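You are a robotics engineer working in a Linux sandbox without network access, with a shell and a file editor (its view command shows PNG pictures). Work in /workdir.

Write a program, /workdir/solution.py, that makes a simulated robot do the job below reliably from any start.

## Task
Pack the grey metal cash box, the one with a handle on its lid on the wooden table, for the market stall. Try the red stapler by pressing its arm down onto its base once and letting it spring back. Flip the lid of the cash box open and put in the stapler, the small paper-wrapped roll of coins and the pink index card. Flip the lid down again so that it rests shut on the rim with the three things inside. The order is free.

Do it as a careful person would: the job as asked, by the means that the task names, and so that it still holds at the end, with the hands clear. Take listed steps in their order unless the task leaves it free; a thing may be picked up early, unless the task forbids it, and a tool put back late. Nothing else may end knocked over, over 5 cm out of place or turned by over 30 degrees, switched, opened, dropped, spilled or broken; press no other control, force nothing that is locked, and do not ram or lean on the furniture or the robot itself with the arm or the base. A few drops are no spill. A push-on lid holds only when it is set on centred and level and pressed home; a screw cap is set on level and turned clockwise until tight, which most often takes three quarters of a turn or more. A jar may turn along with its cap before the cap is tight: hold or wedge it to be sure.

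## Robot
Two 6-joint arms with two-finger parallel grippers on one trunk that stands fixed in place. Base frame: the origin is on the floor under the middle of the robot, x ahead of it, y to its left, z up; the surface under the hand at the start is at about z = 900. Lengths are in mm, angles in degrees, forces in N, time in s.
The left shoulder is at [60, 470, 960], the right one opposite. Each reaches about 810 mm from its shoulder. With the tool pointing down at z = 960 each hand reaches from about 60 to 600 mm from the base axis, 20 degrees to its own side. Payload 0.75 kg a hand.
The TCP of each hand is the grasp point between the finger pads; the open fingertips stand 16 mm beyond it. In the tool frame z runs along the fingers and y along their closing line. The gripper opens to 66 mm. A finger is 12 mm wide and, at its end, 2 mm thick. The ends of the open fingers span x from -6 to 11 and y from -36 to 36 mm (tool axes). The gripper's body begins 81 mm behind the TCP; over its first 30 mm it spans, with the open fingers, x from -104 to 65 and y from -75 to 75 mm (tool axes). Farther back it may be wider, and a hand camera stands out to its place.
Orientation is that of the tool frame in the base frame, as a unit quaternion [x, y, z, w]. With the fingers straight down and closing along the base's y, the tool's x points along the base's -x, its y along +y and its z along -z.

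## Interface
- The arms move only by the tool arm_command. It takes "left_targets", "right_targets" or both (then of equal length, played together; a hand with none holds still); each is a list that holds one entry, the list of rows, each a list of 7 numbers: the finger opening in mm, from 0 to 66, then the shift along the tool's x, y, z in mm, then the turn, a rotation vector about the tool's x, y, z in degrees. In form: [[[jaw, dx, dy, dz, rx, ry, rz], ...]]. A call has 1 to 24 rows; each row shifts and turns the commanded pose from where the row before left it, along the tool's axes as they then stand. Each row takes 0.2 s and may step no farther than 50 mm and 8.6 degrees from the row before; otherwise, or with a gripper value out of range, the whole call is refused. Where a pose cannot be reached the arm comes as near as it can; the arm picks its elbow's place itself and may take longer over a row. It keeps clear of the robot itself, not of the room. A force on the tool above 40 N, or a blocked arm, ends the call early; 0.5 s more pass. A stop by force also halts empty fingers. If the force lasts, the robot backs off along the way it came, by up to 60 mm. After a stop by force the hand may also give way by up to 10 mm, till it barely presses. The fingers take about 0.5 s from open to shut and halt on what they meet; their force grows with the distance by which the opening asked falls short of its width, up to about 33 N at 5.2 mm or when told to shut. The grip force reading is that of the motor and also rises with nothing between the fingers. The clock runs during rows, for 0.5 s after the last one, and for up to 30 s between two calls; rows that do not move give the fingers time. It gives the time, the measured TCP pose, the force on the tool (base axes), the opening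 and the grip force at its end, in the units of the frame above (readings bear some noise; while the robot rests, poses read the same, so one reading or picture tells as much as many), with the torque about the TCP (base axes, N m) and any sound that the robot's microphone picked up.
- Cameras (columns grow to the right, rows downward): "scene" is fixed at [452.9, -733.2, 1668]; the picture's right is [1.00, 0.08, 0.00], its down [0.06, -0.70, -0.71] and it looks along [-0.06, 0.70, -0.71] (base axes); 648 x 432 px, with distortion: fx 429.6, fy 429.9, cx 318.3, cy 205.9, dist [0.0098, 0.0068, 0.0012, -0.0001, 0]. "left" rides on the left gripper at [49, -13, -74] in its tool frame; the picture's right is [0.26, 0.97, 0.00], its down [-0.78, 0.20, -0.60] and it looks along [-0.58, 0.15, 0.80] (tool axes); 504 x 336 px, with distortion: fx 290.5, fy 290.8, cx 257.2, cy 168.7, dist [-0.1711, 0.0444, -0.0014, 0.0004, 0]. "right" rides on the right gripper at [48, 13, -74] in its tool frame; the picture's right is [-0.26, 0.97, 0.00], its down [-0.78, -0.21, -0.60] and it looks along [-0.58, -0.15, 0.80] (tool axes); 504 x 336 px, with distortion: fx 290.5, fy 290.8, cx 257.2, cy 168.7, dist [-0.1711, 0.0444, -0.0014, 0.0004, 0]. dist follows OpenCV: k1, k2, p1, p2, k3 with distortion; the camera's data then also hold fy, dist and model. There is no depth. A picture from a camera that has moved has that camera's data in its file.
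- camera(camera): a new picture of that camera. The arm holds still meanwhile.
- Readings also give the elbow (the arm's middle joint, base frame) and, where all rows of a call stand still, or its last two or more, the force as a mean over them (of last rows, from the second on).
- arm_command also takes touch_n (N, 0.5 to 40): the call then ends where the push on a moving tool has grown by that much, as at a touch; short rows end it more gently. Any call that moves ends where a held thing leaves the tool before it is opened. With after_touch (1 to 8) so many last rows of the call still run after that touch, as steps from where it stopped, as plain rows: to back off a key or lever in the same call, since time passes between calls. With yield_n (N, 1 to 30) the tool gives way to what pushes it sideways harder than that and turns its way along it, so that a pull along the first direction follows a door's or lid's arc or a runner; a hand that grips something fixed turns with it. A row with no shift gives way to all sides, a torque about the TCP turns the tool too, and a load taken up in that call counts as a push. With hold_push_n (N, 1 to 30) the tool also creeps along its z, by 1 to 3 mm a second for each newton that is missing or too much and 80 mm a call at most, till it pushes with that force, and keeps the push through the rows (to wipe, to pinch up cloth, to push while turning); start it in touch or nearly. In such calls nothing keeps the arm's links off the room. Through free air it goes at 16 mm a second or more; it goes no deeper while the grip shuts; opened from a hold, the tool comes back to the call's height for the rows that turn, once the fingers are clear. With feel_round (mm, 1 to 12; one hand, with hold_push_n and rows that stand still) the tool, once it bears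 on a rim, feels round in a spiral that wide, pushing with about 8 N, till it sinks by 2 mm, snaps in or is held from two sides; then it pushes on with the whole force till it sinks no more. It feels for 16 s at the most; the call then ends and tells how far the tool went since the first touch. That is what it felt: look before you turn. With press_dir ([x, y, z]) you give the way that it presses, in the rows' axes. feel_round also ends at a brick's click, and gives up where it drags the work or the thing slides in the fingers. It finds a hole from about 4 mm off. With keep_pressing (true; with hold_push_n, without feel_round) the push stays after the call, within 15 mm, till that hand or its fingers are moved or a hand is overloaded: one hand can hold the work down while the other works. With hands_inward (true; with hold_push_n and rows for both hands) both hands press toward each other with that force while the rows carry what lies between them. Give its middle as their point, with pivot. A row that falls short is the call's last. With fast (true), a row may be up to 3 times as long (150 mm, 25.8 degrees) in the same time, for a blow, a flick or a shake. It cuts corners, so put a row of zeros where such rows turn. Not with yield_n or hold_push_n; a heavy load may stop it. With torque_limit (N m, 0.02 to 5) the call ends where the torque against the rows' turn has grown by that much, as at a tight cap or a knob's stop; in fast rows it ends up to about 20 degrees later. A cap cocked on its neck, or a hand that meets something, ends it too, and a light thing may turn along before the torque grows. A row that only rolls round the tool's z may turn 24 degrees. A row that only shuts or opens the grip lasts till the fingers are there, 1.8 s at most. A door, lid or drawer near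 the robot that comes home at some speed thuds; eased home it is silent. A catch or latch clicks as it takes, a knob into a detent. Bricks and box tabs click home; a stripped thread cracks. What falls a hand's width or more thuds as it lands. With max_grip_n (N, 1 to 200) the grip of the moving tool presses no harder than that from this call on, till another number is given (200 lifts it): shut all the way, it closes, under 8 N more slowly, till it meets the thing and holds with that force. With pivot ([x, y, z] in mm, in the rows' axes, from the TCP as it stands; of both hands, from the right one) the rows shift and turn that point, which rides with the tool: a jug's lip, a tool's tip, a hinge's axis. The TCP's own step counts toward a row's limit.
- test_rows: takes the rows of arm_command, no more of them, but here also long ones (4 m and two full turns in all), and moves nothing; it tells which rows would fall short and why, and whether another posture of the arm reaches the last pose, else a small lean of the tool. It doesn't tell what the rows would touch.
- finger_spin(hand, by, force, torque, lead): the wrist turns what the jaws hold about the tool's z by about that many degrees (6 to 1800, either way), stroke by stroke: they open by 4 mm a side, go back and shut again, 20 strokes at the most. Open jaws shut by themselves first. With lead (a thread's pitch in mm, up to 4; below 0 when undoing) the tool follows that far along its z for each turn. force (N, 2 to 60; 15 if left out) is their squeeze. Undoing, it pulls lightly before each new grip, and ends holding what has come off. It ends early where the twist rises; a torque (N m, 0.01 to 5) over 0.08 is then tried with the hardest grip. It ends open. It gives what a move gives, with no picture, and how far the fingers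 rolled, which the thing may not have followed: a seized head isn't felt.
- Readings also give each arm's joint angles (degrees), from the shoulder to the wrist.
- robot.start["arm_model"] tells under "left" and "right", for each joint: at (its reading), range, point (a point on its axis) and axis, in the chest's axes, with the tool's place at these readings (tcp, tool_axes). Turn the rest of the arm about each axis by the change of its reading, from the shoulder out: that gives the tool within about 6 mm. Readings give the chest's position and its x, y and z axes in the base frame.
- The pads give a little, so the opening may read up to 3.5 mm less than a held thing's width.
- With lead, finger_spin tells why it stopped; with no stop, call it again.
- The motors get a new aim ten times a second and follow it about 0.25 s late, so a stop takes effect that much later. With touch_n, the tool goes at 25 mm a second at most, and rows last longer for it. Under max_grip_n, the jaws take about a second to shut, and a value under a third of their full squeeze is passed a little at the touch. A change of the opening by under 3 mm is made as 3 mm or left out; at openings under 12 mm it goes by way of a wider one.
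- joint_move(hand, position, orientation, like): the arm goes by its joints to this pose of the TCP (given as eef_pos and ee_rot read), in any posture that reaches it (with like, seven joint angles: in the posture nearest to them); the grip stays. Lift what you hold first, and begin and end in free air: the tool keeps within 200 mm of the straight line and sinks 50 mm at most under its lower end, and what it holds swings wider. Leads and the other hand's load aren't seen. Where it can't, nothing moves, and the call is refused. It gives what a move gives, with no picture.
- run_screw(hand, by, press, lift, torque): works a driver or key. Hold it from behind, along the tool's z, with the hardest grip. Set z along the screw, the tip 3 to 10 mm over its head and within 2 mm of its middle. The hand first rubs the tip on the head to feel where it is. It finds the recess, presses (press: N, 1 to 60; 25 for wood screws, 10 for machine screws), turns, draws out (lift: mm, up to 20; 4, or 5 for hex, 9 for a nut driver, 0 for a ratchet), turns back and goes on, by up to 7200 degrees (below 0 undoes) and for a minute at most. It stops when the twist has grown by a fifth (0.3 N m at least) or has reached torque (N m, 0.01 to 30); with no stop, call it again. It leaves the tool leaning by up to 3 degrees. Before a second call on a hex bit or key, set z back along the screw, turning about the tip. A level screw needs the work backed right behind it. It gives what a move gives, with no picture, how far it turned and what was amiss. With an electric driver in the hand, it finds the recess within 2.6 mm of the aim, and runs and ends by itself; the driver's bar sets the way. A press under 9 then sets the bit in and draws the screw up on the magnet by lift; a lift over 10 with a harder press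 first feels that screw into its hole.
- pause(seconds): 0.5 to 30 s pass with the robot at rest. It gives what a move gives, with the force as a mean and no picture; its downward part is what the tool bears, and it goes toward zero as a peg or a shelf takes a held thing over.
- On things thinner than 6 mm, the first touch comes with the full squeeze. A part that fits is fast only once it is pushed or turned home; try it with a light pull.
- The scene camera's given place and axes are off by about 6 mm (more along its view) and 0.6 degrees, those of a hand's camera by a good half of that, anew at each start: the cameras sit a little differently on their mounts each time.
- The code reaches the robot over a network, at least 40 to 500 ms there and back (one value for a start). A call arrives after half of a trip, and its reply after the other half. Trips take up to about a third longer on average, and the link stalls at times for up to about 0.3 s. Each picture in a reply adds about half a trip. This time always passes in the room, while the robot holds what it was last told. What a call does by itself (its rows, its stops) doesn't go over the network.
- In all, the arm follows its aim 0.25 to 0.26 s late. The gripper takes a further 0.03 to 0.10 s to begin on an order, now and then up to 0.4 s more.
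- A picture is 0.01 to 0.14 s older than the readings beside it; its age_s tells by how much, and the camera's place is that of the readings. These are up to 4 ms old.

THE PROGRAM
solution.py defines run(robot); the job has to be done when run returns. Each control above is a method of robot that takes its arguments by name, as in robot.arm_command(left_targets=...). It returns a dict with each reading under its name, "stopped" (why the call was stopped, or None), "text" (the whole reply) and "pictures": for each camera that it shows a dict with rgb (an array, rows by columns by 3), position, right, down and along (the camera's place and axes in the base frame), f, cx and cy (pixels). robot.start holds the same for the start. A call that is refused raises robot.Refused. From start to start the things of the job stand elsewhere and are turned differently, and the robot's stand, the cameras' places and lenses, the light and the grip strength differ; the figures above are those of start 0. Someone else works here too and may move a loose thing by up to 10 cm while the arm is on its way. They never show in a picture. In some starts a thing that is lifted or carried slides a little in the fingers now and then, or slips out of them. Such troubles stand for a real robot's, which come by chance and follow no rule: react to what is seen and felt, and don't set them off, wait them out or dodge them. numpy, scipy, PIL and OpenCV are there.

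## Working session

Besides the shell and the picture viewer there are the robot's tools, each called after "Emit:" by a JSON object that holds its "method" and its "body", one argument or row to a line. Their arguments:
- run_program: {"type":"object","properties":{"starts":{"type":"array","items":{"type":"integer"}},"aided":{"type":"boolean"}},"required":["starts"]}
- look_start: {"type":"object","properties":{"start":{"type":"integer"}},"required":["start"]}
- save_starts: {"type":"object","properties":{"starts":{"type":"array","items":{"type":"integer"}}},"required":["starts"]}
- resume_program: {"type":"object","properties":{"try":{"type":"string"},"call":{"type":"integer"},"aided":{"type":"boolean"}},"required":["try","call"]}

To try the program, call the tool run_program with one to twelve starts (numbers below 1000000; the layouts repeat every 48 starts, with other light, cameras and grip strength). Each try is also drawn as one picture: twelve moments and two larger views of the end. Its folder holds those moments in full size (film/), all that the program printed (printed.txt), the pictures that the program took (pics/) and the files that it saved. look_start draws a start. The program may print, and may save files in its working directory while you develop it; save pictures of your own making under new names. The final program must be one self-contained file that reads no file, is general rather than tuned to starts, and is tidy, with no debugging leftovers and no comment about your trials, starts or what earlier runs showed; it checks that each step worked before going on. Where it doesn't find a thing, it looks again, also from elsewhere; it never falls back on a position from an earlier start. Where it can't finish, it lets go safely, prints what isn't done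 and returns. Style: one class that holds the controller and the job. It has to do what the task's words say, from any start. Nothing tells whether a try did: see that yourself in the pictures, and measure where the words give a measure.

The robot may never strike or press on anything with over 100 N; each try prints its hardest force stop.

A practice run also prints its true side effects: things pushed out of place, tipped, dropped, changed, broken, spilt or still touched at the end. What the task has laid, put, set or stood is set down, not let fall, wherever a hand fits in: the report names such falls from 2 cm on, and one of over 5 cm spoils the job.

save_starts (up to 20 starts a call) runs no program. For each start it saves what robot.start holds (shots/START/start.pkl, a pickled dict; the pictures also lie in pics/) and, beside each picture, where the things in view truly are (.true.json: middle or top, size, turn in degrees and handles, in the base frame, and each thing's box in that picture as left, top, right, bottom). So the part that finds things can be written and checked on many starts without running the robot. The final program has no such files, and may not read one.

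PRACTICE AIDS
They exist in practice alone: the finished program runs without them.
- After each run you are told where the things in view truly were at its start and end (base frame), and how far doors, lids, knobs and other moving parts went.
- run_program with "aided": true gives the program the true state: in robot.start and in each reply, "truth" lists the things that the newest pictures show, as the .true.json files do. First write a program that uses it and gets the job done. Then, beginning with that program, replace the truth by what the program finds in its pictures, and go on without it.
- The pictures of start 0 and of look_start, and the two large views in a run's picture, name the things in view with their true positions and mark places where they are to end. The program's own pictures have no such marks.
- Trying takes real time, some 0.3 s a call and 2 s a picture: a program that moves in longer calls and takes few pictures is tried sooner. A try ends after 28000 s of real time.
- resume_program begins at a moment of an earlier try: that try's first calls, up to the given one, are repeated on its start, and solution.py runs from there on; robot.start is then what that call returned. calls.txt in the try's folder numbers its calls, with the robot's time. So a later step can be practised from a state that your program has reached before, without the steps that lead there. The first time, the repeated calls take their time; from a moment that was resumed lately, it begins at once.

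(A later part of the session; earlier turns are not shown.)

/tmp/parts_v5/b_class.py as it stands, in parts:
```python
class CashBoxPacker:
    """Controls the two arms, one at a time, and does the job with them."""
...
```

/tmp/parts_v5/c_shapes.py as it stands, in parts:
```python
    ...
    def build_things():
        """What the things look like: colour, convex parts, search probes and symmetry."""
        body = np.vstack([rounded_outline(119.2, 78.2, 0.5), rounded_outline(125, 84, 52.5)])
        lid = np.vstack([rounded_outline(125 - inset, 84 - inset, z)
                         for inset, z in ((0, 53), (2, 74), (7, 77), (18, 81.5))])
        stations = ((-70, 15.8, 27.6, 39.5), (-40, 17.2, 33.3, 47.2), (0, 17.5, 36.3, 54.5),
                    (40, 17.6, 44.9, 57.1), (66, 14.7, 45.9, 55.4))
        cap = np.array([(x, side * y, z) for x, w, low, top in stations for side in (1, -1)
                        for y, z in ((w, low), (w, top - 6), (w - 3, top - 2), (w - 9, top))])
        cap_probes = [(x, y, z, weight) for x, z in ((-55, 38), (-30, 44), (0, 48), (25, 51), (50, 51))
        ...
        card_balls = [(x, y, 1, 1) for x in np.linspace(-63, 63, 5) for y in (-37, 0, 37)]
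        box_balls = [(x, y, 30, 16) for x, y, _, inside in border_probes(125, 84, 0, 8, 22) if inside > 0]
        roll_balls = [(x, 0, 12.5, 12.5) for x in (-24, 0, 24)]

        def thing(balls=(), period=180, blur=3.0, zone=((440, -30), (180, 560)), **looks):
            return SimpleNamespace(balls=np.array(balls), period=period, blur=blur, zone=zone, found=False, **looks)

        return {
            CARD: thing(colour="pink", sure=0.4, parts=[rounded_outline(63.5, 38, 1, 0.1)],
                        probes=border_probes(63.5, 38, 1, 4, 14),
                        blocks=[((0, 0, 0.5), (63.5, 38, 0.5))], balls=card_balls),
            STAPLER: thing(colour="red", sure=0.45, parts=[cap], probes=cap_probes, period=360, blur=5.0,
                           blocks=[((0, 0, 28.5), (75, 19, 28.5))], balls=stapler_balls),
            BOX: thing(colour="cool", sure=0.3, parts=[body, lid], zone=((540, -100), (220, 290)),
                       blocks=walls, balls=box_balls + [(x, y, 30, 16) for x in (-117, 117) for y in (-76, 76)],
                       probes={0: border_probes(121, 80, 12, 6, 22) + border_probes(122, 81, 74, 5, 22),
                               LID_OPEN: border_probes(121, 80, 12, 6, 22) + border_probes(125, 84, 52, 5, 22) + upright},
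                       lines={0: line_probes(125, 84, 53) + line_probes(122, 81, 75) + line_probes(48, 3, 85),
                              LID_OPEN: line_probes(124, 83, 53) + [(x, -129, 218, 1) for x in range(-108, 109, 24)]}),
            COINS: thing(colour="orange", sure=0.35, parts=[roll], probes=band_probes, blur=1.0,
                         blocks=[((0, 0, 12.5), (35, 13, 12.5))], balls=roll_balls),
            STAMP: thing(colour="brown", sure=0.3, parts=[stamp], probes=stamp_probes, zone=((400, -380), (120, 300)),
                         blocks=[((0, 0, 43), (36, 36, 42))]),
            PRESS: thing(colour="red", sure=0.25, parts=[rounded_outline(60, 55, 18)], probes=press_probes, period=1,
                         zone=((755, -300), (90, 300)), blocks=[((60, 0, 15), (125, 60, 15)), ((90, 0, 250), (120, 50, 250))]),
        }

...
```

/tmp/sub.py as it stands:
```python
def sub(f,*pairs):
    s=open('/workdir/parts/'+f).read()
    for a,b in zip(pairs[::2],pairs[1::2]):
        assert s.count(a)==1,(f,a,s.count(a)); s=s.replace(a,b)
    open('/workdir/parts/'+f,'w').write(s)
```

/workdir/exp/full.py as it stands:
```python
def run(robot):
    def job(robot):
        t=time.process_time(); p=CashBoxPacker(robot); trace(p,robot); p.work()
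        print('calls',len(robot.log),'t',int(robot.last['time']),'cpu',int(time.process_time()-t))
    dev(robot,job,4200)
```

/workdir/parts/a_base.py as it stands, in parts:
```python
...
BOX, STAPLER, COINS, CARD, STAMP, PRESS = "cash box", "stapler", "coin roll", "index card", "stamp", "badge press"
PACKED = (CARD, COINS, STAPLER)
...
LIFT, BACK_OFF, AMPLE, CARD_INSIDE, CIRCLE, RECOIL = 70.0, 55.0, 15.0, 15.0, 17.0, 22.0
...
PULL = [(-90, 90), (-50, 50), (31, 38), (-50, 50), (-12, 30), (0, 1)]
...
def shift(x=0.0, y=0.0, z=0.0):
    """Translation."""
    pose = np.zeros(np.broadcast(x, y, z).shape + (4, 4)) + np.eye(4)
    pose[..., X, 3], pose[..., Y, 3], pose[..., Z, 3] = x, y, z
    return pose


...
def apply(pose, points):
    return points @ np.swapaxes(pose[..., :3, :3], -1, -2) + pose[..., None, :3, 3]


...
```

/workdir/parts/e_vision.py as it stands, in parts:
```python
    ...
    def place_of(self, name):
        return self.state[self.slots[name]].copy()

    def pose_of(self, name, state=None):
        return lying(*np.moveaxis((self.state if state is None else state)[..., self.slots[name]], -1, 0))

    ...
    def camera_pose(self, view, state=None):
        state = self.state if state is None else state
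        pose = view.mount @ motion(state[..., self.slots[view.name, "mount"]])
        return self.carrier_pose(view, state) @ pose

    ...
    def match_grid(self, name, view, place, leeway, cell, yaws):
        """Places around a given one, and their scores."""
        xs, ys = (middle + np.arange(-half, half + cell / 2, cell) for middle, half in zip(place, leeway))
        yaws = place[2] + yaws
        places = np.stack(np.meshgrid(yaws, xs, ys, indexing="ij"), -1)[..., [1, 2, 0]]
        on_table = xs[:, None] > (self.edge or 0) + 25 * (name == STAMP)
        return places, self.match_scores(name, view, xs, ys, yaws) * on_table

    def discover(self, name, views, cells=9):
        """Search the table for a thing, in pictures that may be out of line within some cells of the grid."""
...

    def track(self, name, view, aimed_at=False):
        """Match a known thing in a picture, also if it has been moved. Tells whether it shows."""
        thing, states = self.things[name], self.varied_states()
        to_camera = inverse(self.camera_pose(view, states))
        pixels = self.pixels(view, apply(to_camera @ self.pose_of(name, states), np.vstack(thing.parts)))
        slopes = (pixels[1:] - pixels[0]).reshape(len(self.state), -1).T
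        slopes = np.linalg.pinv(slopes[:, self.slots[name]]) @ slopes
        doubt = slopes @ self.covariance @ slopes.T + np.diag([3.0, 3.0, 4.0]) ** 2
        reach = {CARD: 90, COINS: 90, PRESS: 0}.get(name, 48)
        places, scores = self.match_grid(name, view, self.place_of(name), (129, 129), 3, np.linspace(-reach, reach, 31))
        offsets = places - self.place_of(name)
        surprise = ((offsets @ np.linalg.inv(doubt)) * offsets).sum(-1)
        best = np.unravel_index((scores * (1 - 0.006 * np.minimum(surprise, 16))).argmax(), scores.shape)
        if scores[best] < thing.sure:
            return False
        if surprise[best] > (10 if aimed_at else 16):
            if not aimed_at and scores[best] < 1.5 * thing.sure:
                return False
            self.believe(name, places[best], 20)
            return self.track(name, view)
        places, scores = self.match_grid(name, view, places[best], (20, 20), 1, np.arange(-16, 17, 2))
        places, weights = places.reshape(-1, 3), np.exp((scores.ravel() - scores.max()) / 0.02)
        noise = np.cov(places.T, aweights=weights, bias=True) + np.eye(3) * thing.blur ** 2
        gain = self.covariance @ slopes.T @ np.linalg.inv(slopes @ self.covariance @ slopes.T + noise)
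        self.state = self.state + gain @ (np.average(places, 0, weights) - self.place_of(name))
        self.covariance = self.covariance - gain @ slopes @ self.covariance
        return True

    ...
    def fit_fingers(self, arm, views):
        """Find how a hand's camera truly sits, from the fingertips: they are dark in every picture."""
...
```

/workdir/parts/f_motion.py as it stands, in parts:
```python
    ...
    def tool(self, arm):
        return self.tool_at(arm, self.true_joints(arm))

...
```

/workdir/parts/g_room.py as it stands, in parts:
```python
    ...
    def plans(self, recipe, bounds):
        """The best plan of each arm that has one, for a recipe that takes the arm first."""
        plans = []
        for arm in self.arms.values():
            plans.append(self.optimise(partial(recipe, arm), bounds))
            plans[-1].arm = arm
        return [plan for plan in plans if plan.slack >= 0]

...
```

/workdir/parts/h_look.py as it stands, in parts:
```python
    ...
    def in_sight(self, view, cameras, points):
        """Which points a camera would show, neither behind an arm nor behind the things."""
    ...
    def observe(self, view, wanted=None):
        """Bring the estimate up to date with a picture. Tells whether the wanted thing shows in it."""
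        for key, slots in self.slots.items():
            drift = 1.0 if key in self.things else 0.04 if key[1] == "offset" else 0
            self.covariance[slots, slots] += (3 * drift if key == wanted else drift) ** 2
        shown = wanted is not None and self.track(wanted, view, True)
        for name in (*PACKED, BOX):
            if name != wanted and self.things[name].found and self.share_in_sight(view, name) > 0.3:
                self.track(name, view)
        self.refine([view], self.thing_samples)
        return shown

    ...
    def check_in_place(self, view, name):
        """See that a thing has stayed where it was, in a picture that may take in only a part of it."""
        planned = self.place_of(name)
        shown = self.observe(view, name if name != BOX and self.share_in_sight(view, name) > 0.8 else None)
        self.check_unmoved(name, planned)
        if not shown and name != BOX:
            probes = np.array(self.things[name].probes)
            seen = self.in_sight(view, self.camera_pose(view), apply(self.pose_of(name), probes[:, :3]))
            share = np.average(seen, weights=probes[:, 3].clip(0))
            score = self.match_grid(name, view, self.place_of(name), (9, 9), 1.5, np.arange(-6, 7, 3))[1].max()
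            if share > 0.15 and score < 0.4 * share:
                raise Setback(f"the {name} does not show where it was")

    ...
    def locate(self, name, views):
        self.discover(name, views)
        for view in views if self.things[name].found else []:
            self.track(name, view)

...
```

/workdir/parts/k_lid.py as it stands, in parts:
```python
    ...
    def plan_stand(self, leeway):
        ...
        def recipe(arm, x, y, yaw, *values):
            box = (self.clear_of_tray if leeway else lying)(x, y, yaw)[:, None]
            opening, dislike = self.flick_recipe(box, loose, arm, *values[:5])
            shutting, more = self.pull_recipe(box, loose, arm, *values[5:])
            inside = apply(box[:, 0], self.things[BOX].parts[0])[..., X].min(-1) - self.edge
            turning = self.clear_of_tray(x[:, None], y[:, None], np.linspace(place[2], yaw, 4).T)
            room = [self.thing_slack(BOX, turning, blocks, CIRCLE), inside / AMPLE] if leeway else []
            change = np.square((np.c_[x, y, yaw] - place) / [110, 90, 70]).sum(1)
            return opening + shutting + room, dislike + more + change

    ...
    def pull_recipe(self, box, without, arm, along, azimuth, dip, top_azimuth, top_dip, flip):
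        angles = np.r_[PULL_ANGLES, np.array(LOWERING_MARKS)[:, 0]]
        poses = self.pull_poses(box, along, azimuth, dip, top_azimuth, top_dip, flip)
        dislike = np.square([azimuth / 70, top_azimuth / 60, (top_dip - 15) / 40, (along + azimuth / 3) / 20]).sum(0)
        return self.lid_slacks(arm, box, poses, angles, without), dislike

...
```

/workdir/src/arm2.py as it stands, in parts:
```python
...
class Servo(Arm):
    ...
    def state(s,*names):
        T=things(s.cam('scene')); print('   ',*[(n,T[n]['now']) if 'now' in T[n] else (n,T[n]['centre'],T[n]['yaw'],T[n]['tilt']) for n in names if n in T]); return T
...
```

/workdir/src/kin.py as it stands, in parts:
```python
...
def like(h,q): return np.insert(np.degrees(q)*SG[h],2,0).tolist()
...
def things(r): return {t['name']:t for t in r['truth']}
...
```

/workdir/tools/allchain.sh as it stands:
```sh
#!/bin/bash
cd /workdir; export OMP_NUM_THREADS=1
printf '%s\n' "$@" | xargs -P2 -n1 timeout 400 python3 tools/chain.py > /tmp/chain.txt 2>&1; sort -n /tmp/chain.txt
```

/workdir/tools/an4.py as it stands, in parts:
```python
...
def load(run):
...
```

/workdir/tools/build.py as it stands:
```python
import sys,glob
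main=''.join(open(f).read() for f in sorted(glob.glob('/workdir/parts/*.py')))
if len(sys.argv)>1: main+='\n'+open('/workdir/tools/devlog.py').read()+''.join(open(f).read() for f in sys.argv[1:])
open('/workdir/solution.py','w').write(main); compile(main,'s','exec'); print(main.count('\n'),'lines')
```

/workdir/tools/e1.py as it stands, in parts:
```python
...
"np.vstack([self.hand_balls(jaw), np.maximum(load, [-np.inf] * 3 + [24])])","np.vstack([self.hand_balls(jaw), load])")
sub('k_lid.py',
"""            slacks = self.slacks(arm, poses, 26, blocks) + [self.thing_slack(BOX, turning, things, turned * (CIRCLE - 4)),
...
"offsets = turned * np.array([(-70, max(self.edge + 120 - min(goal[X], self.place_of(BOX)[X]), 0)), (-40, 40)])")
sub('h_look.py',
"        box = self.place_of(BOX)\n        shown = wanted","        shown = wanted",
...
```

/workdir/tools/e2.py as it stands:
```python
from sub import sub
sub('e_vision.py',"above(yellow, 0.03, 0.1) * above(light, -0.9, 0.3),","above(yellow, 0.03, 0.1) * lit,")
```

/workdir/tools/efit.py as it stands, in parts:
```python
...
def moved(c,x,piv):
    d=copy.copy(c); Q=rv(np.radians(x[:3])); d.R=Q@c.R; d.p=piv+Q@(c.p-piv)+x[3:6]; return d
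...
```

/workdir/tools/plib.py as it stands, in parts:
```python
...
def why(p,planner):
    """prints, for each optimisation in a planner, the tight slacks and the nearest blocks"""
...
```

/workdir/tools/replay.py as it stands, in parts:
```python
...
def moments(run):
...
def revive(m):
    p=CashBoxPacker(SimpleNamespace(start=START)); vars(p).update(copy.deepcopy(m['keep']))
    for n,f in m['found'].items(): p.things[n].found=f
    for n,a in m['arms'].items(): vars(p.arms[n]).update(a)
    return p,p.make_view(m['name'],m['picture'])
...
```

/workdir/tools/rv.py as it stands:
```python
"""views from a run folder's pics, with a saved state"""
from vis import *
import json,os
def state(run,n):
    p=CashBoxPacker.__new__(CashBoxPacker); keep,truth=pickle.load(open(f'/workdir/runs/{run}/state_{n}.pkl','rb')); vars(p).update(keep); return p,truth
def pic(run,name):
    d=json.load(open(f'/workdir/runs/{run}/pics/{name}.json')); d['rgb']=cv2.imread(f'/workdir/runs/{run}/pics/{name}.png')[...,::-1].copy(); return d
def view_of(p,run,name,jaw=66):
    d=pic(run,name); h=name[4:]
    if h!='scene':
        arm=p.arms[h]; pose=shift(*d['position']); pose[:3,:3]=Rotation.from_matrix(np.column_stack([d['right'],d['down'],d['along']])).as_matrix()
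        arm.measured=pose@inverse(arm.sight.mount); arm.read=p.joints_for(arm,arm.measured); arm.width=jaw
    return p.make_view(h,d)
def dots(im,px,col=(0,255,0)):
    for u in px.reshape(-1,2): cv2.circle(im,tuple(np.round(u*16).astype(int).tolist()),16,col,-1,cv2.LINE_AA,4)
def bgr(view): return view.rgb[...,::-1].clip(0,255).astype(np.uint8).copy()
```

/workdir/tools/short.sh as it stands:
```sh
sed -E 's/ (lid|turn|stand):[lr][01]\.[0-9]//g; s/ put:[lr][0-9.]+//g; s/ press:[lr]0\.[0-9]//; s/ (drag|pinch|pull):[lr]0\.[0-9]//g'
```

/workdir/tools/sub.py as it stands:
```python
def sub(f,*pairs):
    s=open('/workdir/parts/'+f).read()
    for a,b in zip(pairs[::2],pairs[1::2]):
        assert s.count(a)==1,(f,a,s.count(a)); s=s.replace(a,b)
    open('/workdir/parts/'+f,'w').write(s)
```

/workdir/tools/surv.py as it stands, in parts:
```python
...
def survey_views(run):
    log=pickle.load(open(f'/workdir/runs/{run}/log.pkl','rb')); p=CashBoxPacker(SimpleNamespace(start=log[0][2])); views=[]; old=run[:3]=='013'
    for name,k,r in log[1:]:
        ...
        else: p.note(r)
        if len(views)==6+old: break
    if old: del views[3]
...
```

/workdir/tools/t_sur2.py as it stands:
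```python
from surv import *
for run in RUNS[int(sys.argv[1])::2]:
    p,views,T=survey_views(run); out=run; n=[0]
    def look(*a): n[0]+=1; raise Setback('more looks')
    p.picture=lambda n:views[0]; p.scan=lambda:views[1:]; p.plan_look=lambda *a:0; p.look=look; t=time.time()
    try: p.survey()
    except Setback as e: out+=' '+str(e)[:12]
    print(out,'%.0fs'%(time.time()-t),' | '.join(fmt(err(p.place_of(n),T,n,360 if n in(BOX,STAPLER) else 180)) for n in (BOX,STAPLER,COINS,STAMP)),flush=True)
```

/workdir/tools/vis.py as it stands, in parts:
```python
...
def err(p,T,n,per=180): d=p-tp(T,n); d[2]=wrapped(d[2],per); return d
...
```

```bash
cd /workdir/tools && cat > e3.py <<'E'
from sub import sub
sub('c_shapes.py','colour="pink", sure=0.4,','colour="pink", sure=0.4, plain=0.45,',
'colour="red", sure=0.45,','colour="red", sure=0.45, plain=0.8,',
'colour="cool", sure=0.3,','colour="cool", sure=0.3, plain=0.33,',
'colour="orange", sure=0.35,','colour="orange", sure=0.35, plain=0.6,',
'''"""What the things look like: colour, convex parts, search probes and symmetry."""''',
'''"""What the things look like. One shows where it matches by sure; it has moved only if it does so by plain."""''')
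sub('e_vision.py',
"""        best = np.unravel_index((scores * (1 - 0.006 * np.minimum(surprise, 16))).argmax(), scores.shape)
        if scores[best] < thing.sure:
            return False
        if surprise[best] > (10 if aimed_at else 16):
            if not aimed_at and scores[best] < 1.5 * thing.sure:
                return False
            self.believe""",
"""        moved, plain = (surprise > 10, thing.plain) if aimed_at else (surprise > 16, thing.plain + 0.1)
        ratings = scores * (1 - 0.006 * np.minimum(surprise, 16)) * (scores > np.where(moved, plain, thing.sure))
        best = np.unravel_index(ratings.argmax(), scores.shape)
        if ratings[best] <= max(scores.max() - 0.3, 0):
            return False
        if moved[best]:
            self.believe""")
sub('h_look.py',
"""            if share > 0.15 and score < 0.4 * share:
""","""            rival = self.match_grid(name, view, self.place_of(name), (99, 99), 3, np.arange(-42, 43, 6))[1].max()
            if share > 0.15 and score < max(0.4 * share, rival - 0.22):
""")
E
python3 e3.py; export OMP_NUM_THREADS=1; cd /workdir/runs; A=$(ls -d 039_* 040_* | awk 'NR%2'); B=$(ls -d 039_* 040_* | awk 'NR%2==0'); cd ../tools; time (timeout 560 python3 b_thing.py $A > /tmp/a.txt & timeout 560 python3 b_thing.py $B > /tmp/b.txt; wait); cat /tmp/a.txt /tmp/b.txt
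```

```text
start0 21 stapler share 0.43 .NN. [ 1.4 40.2 62.5 87.8]
start0 38 stapler share 0.57 .... [ 0.4 32.7 68.4 99.1]
start0 159 index card share 0.50 ..NM [ 1.3 32.5 59.6  3.3]
start15 20 stapler share 1.00 ..MN [  2.7  33.2   2.9 100.8]
start15 125 index card share 0.50 ...N [ 0.5 31.7 59.3 73.1]
start15 154 coin roll share 0.75 .MM. [ 0.8  1.1  0.9 85.8]
start15 206 stapler share 1.00 ..MM [ 0.4 17.2  3.3  2.8]
start3 22 stapler share 0.43 ..NN [  0.7  31.3  46.8 101.5]
start3 27 stapler share 1.00 .MM. [ 2.3  3.9  2.4 93.7]
start3 40 stapler share 0.43 .N.. [ 0.3 40.4 63.2 94.1]
start3 49 stapler share 0.43 ..NN [ 0.4 32.1 47.9 80. ]
start3 75 stapler share 0.43 .NN. [ 0.7 31.9 64.3 90.9]
start39 21 stapler share 0.43 .... [ 0.2 37.5 52.6 86.6]
start39 36 stapler share 0.43 .NN. [ 0.3 31.4 69.3 74.3]
start39 82 coin roll share 0.50 .MM. [ 1.8  8.5  9.3 93.2]
start39 123 coin roll share 0.62 .N.. [ 1.8 36.3 63.2 74.8]
start39 194 index card share 0.50 .MM. [  0.3   0.4   0.4 102.5]
start39 252 coin roll share 0.88 .MM. [ 0.4  1.   0.6 95.8]
start39 296 stapler share 1.00 ..MM [ 0.2 17.1  0.8  1.1]
start44 151 index card share 1.00 .MMM [10.2 10.1 10.4 10.4]
start44 155 index card share 0.50 .MN. [ 0.3  0.5 71.9 96.8]
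start52 169 coin roll share 0.88 .NN. [  0.9  29.   71.3 104.3]
start52 207 stapler share 1.00 ..MM [ 0.7 15.4  3.3  2.8]
start58 17 stapler share 1.00 ..MM [ 2.9 22.8  2.9  3.2]
start58 171 stapler share 1.00 .MM. [ 1.7  1.8  1.7 91.5]
start61 38 stapler share 0.93 .MM. [ 5.5  9.6  9.7 88.4]
start61 90 coin roll share 1.00 .MM. [ 1.4  2.9  0.8 82.6]
start66 79 coin roll share 1.00 .NN. [ 0.4 31.  51.8 99. ]
index card part 17 false 0 missed 5
index card full 60 false 0 missed 0
coin roll part 2 false 0 missed 1
coin roll full 43 false 0 missed 7
stapler part 8 false 0 missed 10
stapler full 75 false 0 missed 11
start12 48 stapler share 0.43 .N.N [ 0.2 40.5 62.  88.5]
start12 65 stapler share 0.43 .N.. [ 0.4 43.5 57.6 84. ]
start12 82 stapler share 0.43 ..N. [ 0.2 33.9 56.4 80.8]
start12 88 stapler share 0.93 .MM. [  0.8   0.8   0.8 101.3]
start17 62 coin roll share 1.00 .MN. [ 1.6  2.1 61.5 90.1]
start17 151 index card share 0.75 .MM. [ 1.3  2.1  2.1 82.7]
start17 175 coin roll share 0.75 .MM. [ 1.6  2.4  1.9 94.7]
start17 189 coin roll share 1.00 .MMM [ 8.2 11.4 11.4 10.6]
start17 213 coin roll share 0.88 .M.. [ 0.2  0.3 66.9 87.8]
start17 220 stapler share 0.57 ..NN [ 0.6 49.4 73.1 85.6]
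start25 22 stapler share 0.43 .NN. [ 1.3 37.9 65.9 77.4]
start25 40 stapler share 1.00 .MMM [8.3 9.6 9.5 9.7]
start25 45 stapler share 0.57 .NN. [ 0.3 33.4 51.9 90.9]
start25 107 coin roll share 0.50 ..N. [  1.6  31.9  58.5 101.2]
start25 112 coin roll share 1.00 .MM. [  1.5   1.3   1.7 101.1]
start25 116 coin roll share 0.62 .MM. [ 0.7  1.4  1.7 93. ]
start25 331 stapler share 0.64 .NM. [  0.2  33.4 178.6  75. ]
start43 23 stapler share 0.43 ..N. [ 1.2 28.9 65.7 97.7]
start43 29 stapler share 0.64 .MM. [ 2.2  4.2  4.3 99.6]
start43 37 stapler share 0.43 ..NN [  0.5  31.4  69.  101.1]
start43 52 stapler share 0.43 .NN. [ 0.5 46.8 63.7 88.4]
start43 72 stapler share 0.64 .MM. [ 1.9  4.6  4.6 73.3]
start9 23 stapler share 0.43 .NN. [ 0.6 34.1 57.5 91. ]
start50 41 coin roll share 1.00 .N.. [ 0.4 32.1 59.4 72.9]
start50 150 index card share 1.00 .MM. [ 0.1  0.2  0.4 97. ]
start50 159 coin roll share 1.00 ..N. [ 0.3 49.7 61.3 98.8]
start50 199 stapler share 1.00 ..MM [ 0.5 17.6  1.2  1.2]
start53 247 stapler share 0.93 ..MM [ 1.1 18.3  3.2  3.1]
start56 319 coin roll share 1.00 .MM. [ 3.6  4.2  4.1 87.1]
start62 134 index card share 1.00 .MMM [10.  10.2 10.2 10.2]
start62 238 stapler share 1.00 ..MM [ 0.3 15.6  1.   1.4]
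start84 159 coin roll share 1.00 .MM. [ 2.2  2.4  2.7 92.3]
start84 218 stapler share 0.50 ..N. [ 0.9 43.8 59.2 89.3]
start84 251 stapler share 1.00 .MM. [  2.4   2.8   2.8 100.7]
index card part 14 false 0 missed 0
index card full 63 false 0 missed 2
coin roll part 1 false 0 missed 2
coin roll full 45 false 0 missed 12
stapler part 11 false 0 missed 13
stapler full 77 false 0 missed 10
real	1m40.031s
user	3m4.804s
sys	0m5.475s
```

```bash
cd /workdir/tools; export OMP_NUM_THREADS=1; time (timeout 560 python3 t_sur2.py 0 > /tmp/a.txt & timeout 560 python3 t_sur2.py 1 > /tmp/b.txt; wait); cat /tmp/a.txt /tmp/b.txt | awk '{m=0; for(i=3;i<=13;i++){v=$i+0; if(v<0)v=-v; if(v>m)m=v}; if(m>9 || NF!=17) print; n++} END{print n}'
```

```text
013_start0 more looks 5s   2.5   5.4   0.1 |   1.8   5.3   0.5 |   3.2   3.7  -0.4 |  14.0   3.0   0.0
039_start0 more looks 4s   1.7   5.8   0.4 |   0.5   5.1   0.9 |   3.6   3.1   0.2 |  10.5   6.5  27.0
039_start22 more looks 4s  -1.4  -0.4  -0.2 |  -1.0  -2.0   0.7 |  -0.2  -0.1  -0.7 |   3.5  -6.0   9.0
040_start66 more looks 4s  -1.8  -3.3  -0.2 |   0.6  -4.8  -0.3 |  -4.1  -4.0  -1.0 |   0.0  -9.5  18.0
013_start18 more looks 4s   1.1  -5.4  -0.2 |   2.9  -4.3  -0.5 |  -2.6  -6.3   5.2 |   7.0  -2.5   0.0
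013_start22 more looks 4s -42.3   3.2  -0.1 |  -2.4  -3.1   0.6 |  -2.0  -1.9  -1.5 |   3.5   8.0   9.0
039_start12 more looks 4s  -1.5  -1.5  -0.3 |  -1.0  -1.3  -0.7 |  -3.9  -5.5   0.6 |   3.5   1.0  18.0
039_start43 4s  -8.2  -4.8  -0.4 |  -6.9  -3.5   0.0 |  -9.1  -2.3  -0.2 |  -3.5  -5.5   0.0
040_start60 more looks 4s  -4.7  -0.3   0.5 |  -6.1  -2.5  -0.5 |  -2.8   1.8  -1.6 |   3.5  -2.5   9.0
40
real	1m27.749s
user	2m49.873s
sys	0m3.261s
```

```bash
cd /workdir/tools && cat > t_cons.py <<'E'
"""consistency of the unmoved hypothesis in near views, unmoved and moved"""
from replay import *
import pickle
R=[]; rng=np.random.default_rng(0)
runs=sorted(r for r in os.listdir('/workdir/runs') if r[:3] in sys.argv[1].split(','))[int(sys.argv[2])::2]
def cons(p,v,n):
    pr=np.array(p.things[n].probes); seen=p.in_sight(v,p.camera_pose(v),apply(p.pose_of(n),pr[:,:3])); w=pr[:,3]
    att=(seen*np.maximum(.8*w,-.2*w)).sum()/w.clip(0).sum()
    s=p.match_grid(n,v,p.place_of(n),(9,9),1.5,np.arange(-6,7,3))[1].max()
    return att,s,p.match_grid(n,v,p.place_of(n),(99,99),3,np.arange(-42,43,6))[1].max()
for run in runs:
    for m in moments(run):
        if m['name']=='scene' or any(a['load'] for a in m['arms'].values()): continue
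        T=m['truth']; p,v=revive(m); off=err(p.place_of(BOX),T,BOX)*[1,1,0]
        if abs(off).max()>15: continue
        for n in PACKED:
            if not p.things[n].found: continue
            if np.linalg.norm((p.tool(p.arms[m['name']])-p.pose_of(n))[:3,3])>125: continue
            e=abs(err(p.place_of(n),T,n)).max()
            R.append((run[:3]+'_'+run[9:],m['call'],n,'same' if e<12 else 'real',*cons(p,v,n)))
            if e>=12: continue
            st=p.state.copy()
            for k in range(5):
                a=rng.uniform(0,6.28); d=rng.uniform(45,95); p.state=st.copy(); p.state[p.slots[n]]+=[d*np.cos(a),d*np.sin(a),rng.uniform(-25,25)]
                R.append((run[:3]+'_'+run[9:],m['call'],n,'moved',*cons(p,v,n)))
            p.state=st
pickle.dump(R,open('/tmp/jump%s.pkl'%sys.argv[2],'wb'))
E
export OMP_NUM_THREADS=1; time (timeout 560 python3 t_cons.py 038,039,040 0 & timeout 560 python3 t_cons.py 038,039,040 1; wait)
cat > t_cons2.py <<'E'
import pickle,numpy as np
R=pickle.load(open('/tmp/jump0.pkl','rb'))+pickle.load(open('/tmp/jump1.pkl','rb'))
for n in('coin roll','stapler','index card'):
  for k in('same','moved','real'):
        r=np.array([x[4:] for x in R if x[2]==n and x[3]==k and (x[4]>.35 or k!='moved')])
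        if len(r): print(n,k,len(r),'att',np.percentile(r[:,0],[0,5,50]).round(2),'cons',np.percentile(r[:,1]/r[:,0],[0,2,5,10,25,50,75,90,95,100]).round(2),'rival',np.percentile(r[:,2]-r[:,1],[0,5,50,95,100]).round(2))
E
python3 t_cons2.py
cat > t_22.py <<'E'
from surv import *
p,views,T=survey_views('013_start22')
for arm in p.arms.values(): p.fit_fingers(arm,views)
for name in (CARD,STAPLER,COINS): p.locate(name,views)
p.discover(BOX,views); print(err(p.place_of(BOX),T,BOX))
for v in views:
    P,S=p.match_grid(BOX,v,p.place_of(BOX),(129,129),3,np.linspace(-48,48,31)); b=np.unravel_index(S.argmax(),S.shape)
    print(v.name,'%.2f'%S[b],err(P[b],T,BOX),p.track(BOX,v),err(p.place_of(BOX),T,BOX))
E
python3 t_22.py
```

```text
coin roll same 114 att [0.   0.46 1.  ] cons [nan nan nan nan nan nan nan nan nan nan] rival [-0.33 -0.19 -0.07  0.07  0.31]
coin roll moved 440 att [0.36 0.45 0.6 ] cons [ 0.   -0.    0.    0.    0.01  0.08  0.17  0.46  0.55  0.99] rival [0.03 0.3  0.72 0.91 0.99]
coin roll real 6 att [0.96 0.96 0.99] cons [0.01 0.01 0.02 0.03 0.06 0.08 0.17 0.35 0.43 0.51] rival [-0.1  -0.03  0.34  0.78  0.87]
stapler same 127 att [0.04 0.3  0.7 ] cons [0.94 0.98 1.   1.   1.03 1.1  1.2  1.38 1.43 2.  ] rival [-0.11 -0.03  0.    0.09  0.23]
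stapler moved 401 att [0.36 0.37 0.61] cons [-0.19 -0.07 -0.02  0.    0.03  0.11  0.41  0.66  0.86  1.2 ] rival [0.01 0.13 0.69 0.99 1.1 ]
stapler real 2 att [0.71 0.72 0.72] cons [-0.09 -0.08 -0.08 -0.08 -0.06 -0.03 -0.01  0.01  0.01  0.02] rival [0.53 0.54 0.64 0.74 0.75]
index card same 204 att [0.33 0.61 0.89] cons [0.59 0.75 0.86 0.96 1.   1.01 1.05 1.1  1.12 1.21] rival [-0.09 -0.06 -0.01  0.    0.04]
index card moved 933 att [0.35 0.4  0.72] cons [-0.04  0.    0.    0.    0.    0.05  0.1   0.23  0.34  0.77] rival [0.14 0.49 0.83 0.99 1.02]
index card real 7 att [0.11 0.27 0.91] cons [0.   0.01 0.02 0.03 0.14 0.24 0.62 1.   1.   1.  ] rival [-0.04 -0.03  0.43  0.63  0.63]
[3.5 0.  1. ]
scene 0.73 [0.5 0.  1. ] True [ 2.  -0.8  0.2]
left 0.00 [-127.  -129.8  -47.8] False [ 2.  -0.8  0.2]
left 0.15 [-19.   11.2  25.8] False [ 2.  -0.8  0.2]
right 0.30 [-13.   -0.8   0.2] False [ 2.  -0.8  0.2]
right 0.49 [ 5.  -0.8  0.2] True [ 2.5 -0.5  0.3]
right 0.44 [-39.5   5.5   0.3] True [-34.9   4.5  -0.3]
real	0m36.847s
user	1m6.515s
sys	0m2.260s
/workdir/tools/t_cons2.py:6: RuntimeWarning: divide by zero encountered in divide
  if len(r): print(n,k,len(r),'att',np.percentile(r[:,0],[0,5,50]).round(2),'cons',np.percentile(r[:,1]/r[:,0],[0,2,5,10,25,50,75,90,95,100]).round(2),'rival',np.percentile(r[:,2]-r[:,1],[0,5,50,95,100]).round(2))
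/workdir/tools/t_cons2.py:6: RuntimeWarning: invalid value encountered in divide
  if len(r): print(n,k,len(r),'att',np.percentile(r[:,0],[0,5,50]).round(2),'cons',np.percentile(r[:,1]/r[:,0],[0,2,5,10,25,50,75,90,95,100]).round(2),'rival',np.percentile(r[:,2]-r[:,1],[0,5,50,95,100]).round(2))
```

```bash
cd /workdir/tools && sed -i 's/(x\[4\]>.35 or k!=.moved.)/x[4]>(.35 if k=="moved" else .2)/' t_cons2.py && python3 t_cons2.py | grep same; python3 - <<'E'
import pickle,numpy as np
R=pickle.load(open('/tmp/jump0.pkl','rb'))+pickle.load(open('/tmp/jump1.pkl','rb'))
for x in R:
    if x[3]=='same' and (x[5]<.66*x[4] or x[4]<.3) or x[3]=='real': print(x[:4],np.round(x[4:],2))
E
cat > e4.py <<'E'
from sub import sub
sub('e_vision.py',
'''    def track(self, name, view, aimed_at=False):
        """Match a known thing in a picture, also if it has been moved. Tells whether it shows."""''',
'''    def track(self, name, view, caution=np.inf):
        """Match a known thing in a picture, with some caution also elsewhere. Tells whether it shows."""''',
"""        moved, plain = (surprise > 10, thing.plain) if aimed_at else (surprise > 16, thing.plain + 0.1)
        ratings = scores * (1 - 0.006 * np.minimum(surprise, 16)) * (scores > np.where(moved, plain, thing.sure))
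""","""        moved = surprise > (16 if caution else 10)
        ratings = scores * (1 - 0.006 * surprise.clip(0, 16)) * (scores > np.where(moved, thing.plain + caution, thing.sure))
""")
sub('h_look.py',"self.track(wanted, view, True)","self.track(wanted, view, 0)",
"""> 0.3:
                self.track(name, view)""","""> 0.3:
                self.track(name, view, 0.15)""",
"""            share = np.average(seen, weights=probes[:, 3].clip(0))
""","""            most = seen @ np.maximum(0.8 * probes[:, 3], -0.2 * probes[:, 3]) / probes[:, 3].clip(0).sum()
""",
"""            rival = self.match_grid(name, view, self.place_of(name), (99, 99), 3, np.arange(-42, 43, 6))[1].max()
            if share > 0.15 and score < max(0.4 * share, rival - 0.22):
""","""            if most > 0.2 and score < (self.things[name].plain - 0.13) * most:
""")
E
python3 e4.py
```

```text
coin roll same 110 att [0.21 0.74 1.  ] cons [0.51 0.64 0.74 0.8  0.88 0.92 0.96 0.98 1.   1.2 ] rival [-0.33 -0.19 -0.07  0.02  0.13]
stapler same 125 att [0.23 0.3  0.7 ] cons [0.94 0.98 1.   1.   1.03 1.09 1.18 1.35 1.43 1.86] rival [-0.11 -0.03  0.    0.09  0.23]
index card same 204 att [0.33 0.61 0.89] cons [0.59 0.75 0.86 0.96 1.   1.01 1.05 1.1  1.12 1.21] rival [-0.09 -0.06 -0.01  0.    0.04]
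('038_11', 133, 'coin roll', 'real') [1.   0.01 0.18]
('038_11', 138, 'coin roll', 'real') [1.   0.09 0.48]
('039_15', 80, 'index card', 'real') [0.82 0.2  0.63]
('039_15', 125, 'index card', 'same') [0.64 0.42 0.44]
('039_39', 82, 'coin roll', 'real') [0.96 0.06 0.93]
('039_39', 150, 'coin roll', 'same') [0.21 0.24 0.37]
('039_39', 168, 'index card', 'same') [0.33 0.19 0.23]
('039_39', 225, 'coin roll', 'same') [0.5  0.25 0.36]
('039_44', 87, 'coin roll', 'same') [0.   0.01 0.12]
('039_44', 105, 'coin roll', 'same') [0.   0.   0.13]
('039_44', 124, 'coin roll', 'same') [0.   0.   0.12]
('040_58', 24, 'stapler', 'same') [0.24 0.45 0.46]
('040_58', 88, 'index card', 'real') [1.   1.   0.99]
('040_58', 163, 'stapler', 'real') [ 0.71 -0.06  0.69]
('040_61', 205, 'stapler', 'same') [0.04 0.09 0.11]
('040_61', 211, 'stapler', 'same') [0.04 0.07 0.1 ]
('040_66', 79, 'coin roll', 'same') [0.99 0.62 0.57]
('040_66', 92, 'coin roll', 'same') [0.99 0.6  0.52]
('038_15', 157, 'index card', 'same') [0.68 0.43 0.38]
('039_17', 67, 'coin roll', 'real') [0.98 0.05 0.58]
('039_17', 182, 'coin roll', 'real') [1.   0.19 0.47]
('039_25', 107, 'coin roll', 'real') [0.96 0.49 0.4 ]
('039_25', 213, 'index card', 'real') [0.91 0.04 0.52]
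('039_25', 229, 'index card', 'real') [0.92 0.21 0.83]
('040_50', 24, 'stapler', 'same') [0.23 0.4  0.41]
('040_53', 118, 'coin roll', 'same') [0.02 0.04 0.35]
('040_53', 148, 'index card', 'real') [1.   1.   0.96]
('040_62', 108, 'index card', 'real') [0.66 0.16 0.8 ]
('040_84', 141, 'index card', 'real') [0.11 0.   0.06]
('040_84', 213, 'stapler', 'real') [0.73 0.01 0.54]
```

```bash
cd /workdir/tools && cat > e5.py <<'E'
from sub import sub
sub('k_lid.py',"(along + azimuth / 3) / 20]","(along + azimuth / 3) / 50]",
"shutting, more = self.pull_recipe(box, loose, arm, *values[5:])","shutting, more = self.pull_recipe(box @ shift(y=-RECOIL), loose, arm, *values[5:])")
E
python3 e5.py; grep -H -E ">> shut_lid" /workdir/runs/040_start{54,84}/trace.txt | cut -c1-90| head -20; cat > t_pull.py <<'E'
from plib import *
for run,c in eval(sys.argv[1]):
    keep,T=pickle.load(open(f'/workdir/runs/{run}/state_{c}.pkl','rb')); p=CashBoxPacker.__new__(CashBoxPacker); vars(p).update(keep)
    print(run,p.place_of(BOX),p.box_home,p.edge)
    for back in (0,20,40):
        why(p,lambda:p.plans(partial(p.pull_recipe,p.pose_of(BOX)@shift(y=-back),()),PULL))
E
```

```text
/workdir/runs/040_start54/trace.txt:212 >> shut_lid t=356 cpu=40 real=592
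/workdir/runs/040_start54/trace.txt:215 >> shut_lid t=361 cpu=42 real=599
/workdir/runs/040_start54/trace.txt:218 >> shut_lid t=366 cpu=43 real=606
/workdir/runs/040_start54/trace.txt:221 >> shut_lid t=371 cpu=45 real=613
/workdir/runs/040_start54/trace.txt:224 >> shut_lid t=376 cpu=46 real=619
/workdir/runs/040_start54/trace.txt:227 >> shut_lid t=380 cpu=48 real=626
/workdir/runs/040_start54/trace.txt:230 >> shut_lid t=385 cpu=49 real=632
/workdir/runs/040_start84/trace.txt:184 >> shut_lid t=320 cpu=41 real=541
/workdir/runs/040_start84/trace.txt:274 >> shut_lid t=516 cpu=80 real=868
/workdir/runs/040_start84/trace.txt:277 >> shut_lid t=520 cpu=81 real=874
/workdir/runs/040_start84/trace.txt:280 >> shut_lid t=525 cpu=83 real=881
```

```bash
cd /workdir/tools && export OMP_NUM_THREADS=1; python3 t_pull.py "[('040_start54',212),('040_start84',274)]"; cd ..; time sh tools/allchain.sh $(seq 0 23) | sh tools/short.sh
```

```text
040_start54 [567.3 -49.  174.2] [557.1 -66.4 176.2] 344.7151511894933
cost 91.2 [ 90. -50.  38. -47.  15.   1.] [-6.5  1.  -2.   3.7  1.5] 
cost 2.2 [ 54. -24.  31. -14.   4.   1.] [0.3 0.3 1.5 4.3 2. ] |
cost 87.7 [ 90. -50.  38. -46.  15.   1.] [-6.1  1.  -2.   3.7  1.5] 
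cost 3.7 [ 84. -21.  31. -11.   3.   1.] [0.3 0.3 1.5 4.5 2.1] |
cost 84.2 [ 90. -50.  38. -45.  15.   1.] [-5.6  1.  -2.   3.7  1.5] 
cost 8.8 [ 90. -21.  31. -11.   1.   1.] [0.  0.  1.5 4.5 1.9] r joint2 pose1 47 |
040_start84 [422.5  25.3 152.3] [400.2 -39.7 159.7] 288.2109709526627
cost 12.1 [ 90. -50.  31. -34.  16.   1.] [-0.4  1.   1.5  3.3  1.8] l joint2 pose10 39 |
cost 10.1 [16. 14. 31. 12. -6.  1.] [ 0.1 -0.2  1.5  3.8  0.9] r joint2 pose1 50 |
cost 4.8 [ 90. -50.  31. -32.  16.   1.] [0.1 1.  1.5 3.3 1.8] l joint2 pose10 49 |
cost 19.7 [21. 12. 31. 13. -6.  1.] [-0.5 -0.4  1.5  3.7  0.9] r joint2 pose1 38 |
cost 2.5 [ 71. -50.  31. -29.  16.   1.] [0.3 1.  1.5 2.8 1. ] |
cost 31.2 [ 71. -50.  31. -15.  -8.   0.] [-1.  -1.   1.5  2.6  0.5] r joint2 pose1 26 |
0 24s ASIDE(stap) stage:l0.8 MOVE(-10,-30,36) pack:r0.0 pack:r0.0 MOVE(1,54,-35)
1 37s ASIDE(stap) stage:l0.6 MOVE(-53,24,1) pack:r1.5 pack:l0.3 MOVE(49,1,-11)
2 44s turn:r2.7 ASIDE(stap) stage:l2.0 stage:r0.5 ASIDE(coin) stage:r0.4 MOVE(-35,-65,16) turn:r2.7 pack:r0.6 pack:r0.4 MOVE(44,46,-15) turn:l2.2
3 38s ASIDE(coin) stage:r0.8 MOVE(-52,-17,-11) pack:r0.1 ASIDE(stap) stage:l0.6 pack:r0.5 MOVE(35,13,7)
4 30s ASIDE(stap) stage:l3.0 MOVE(-41,-26,44) pack:r0.2 pack:r0.4 MOVE(35,38,-38)
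5 37s turn:r3.0 ASIDE(stap) stage:l0.8 stage:r0.8 MOVE(-54,8,-27) turn:r3.0 pack:r0.3 pack:r0.2 MOVE(45,-4,32) turn:r3.1
6 27s ASIDE(stap) stage:l0.6 pack:r1.3 pack:r0.5 pull:r1.2
7 26s pack:r4.9 pack:r5.8 pull:r1.6
8 33s ASIDE(stap) stage:r1.0 ASIDE(coin) stage:r0.1 MOVE(-38,-1,-64) pack:r0.2 pack:r0.1 MOVE(31,-13,64)
9 28s MOVE(-42,-23,68) drag:l1.3 pack:r0.2 pack:r0.5 MOVE(36,29,-62)
10 27s ASIDE(stap) stage:l0.5 pack:r0.3 pack:r0.3
11 19s pack:r0.3 pack:r0.3
12 36s ASIDE(stap) stage:l0.0 stage:r0.6 ASIDE(coin) stage:r0.0 MOVE(-34,-4,-63) pack:r0.0 pack:r0.0 MOVE(49,-7,64)
13 34s ASIDE(stap) stage:r3.4 ASIDE(coin) stage:r2.7 MOVE(-23,1,-58) pack:r0.1 pack:r0.0 MOVE(51,-11,58)
14 28s press:l1.7 ASIDE(coin) stage:r0.2 MOVE(-31,-40,44) pack:r0.0 pack:r0.6 MOVE(28,49,-49)
15 23s pack:r0.0 pack:r0.9
16 23s MOVE(-25,-28,40) pack:r0.0 pack:r0.1 MOVE(7,23,-34)
17 36s ASIDE(stap) stage:l0.7 ASIDE(coin) stage:r1.3 pack:r3.1 pack:l0.7 pull:r2.3
18 32s ASIDE(coin) stage:r0.3 stage:l1.4 MOVE(0,6,80) pack:l0.0 pack:l0.1 MOVE(9,12,-81)
19 36s ASIDE(stap) stage:l0.0 stage:r0.6 ASIDE(coin) stage:r0.0 MOVE(-47,-2,-71) drag:l1.0 pack:r0.0 pack:r0.0 MOVE(46,-4,81)
20 30s MOVE(-43,6,-25) pack:r0.0 pack:l1.0 MOVE(43,2,26)
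21 22s MOVE(-15,-30,38) pack:r0.0 pack:r0.2 MOVE(11,38,-38)
22 24s lid:r2.3 MOVE(-22,-23,45) lid:r2.3 pack:r0.0 pack:r0.1 MOVE(11,43,-39)
23 27s ASIDE(stap) stage:r0.0 MOVE(-45,-27,43) pack:r0.2 pack:r0.0 MOVE(29,28,-39)
real	6m18.497s
user	12m0.436s
sys	0m11.700s
```

```bash
cd /workdir && sed -i 's/self.pull_recipe(box @ shift(y=-RECOIL), /self.pull_recipe(box @ shift(y=-RECOIL \/ 2), /' parts/k_lid.py && python3 tools/build.py exp/full.py && cp -r parts /tmp/parts_v6
```

```text
2031 lines
```

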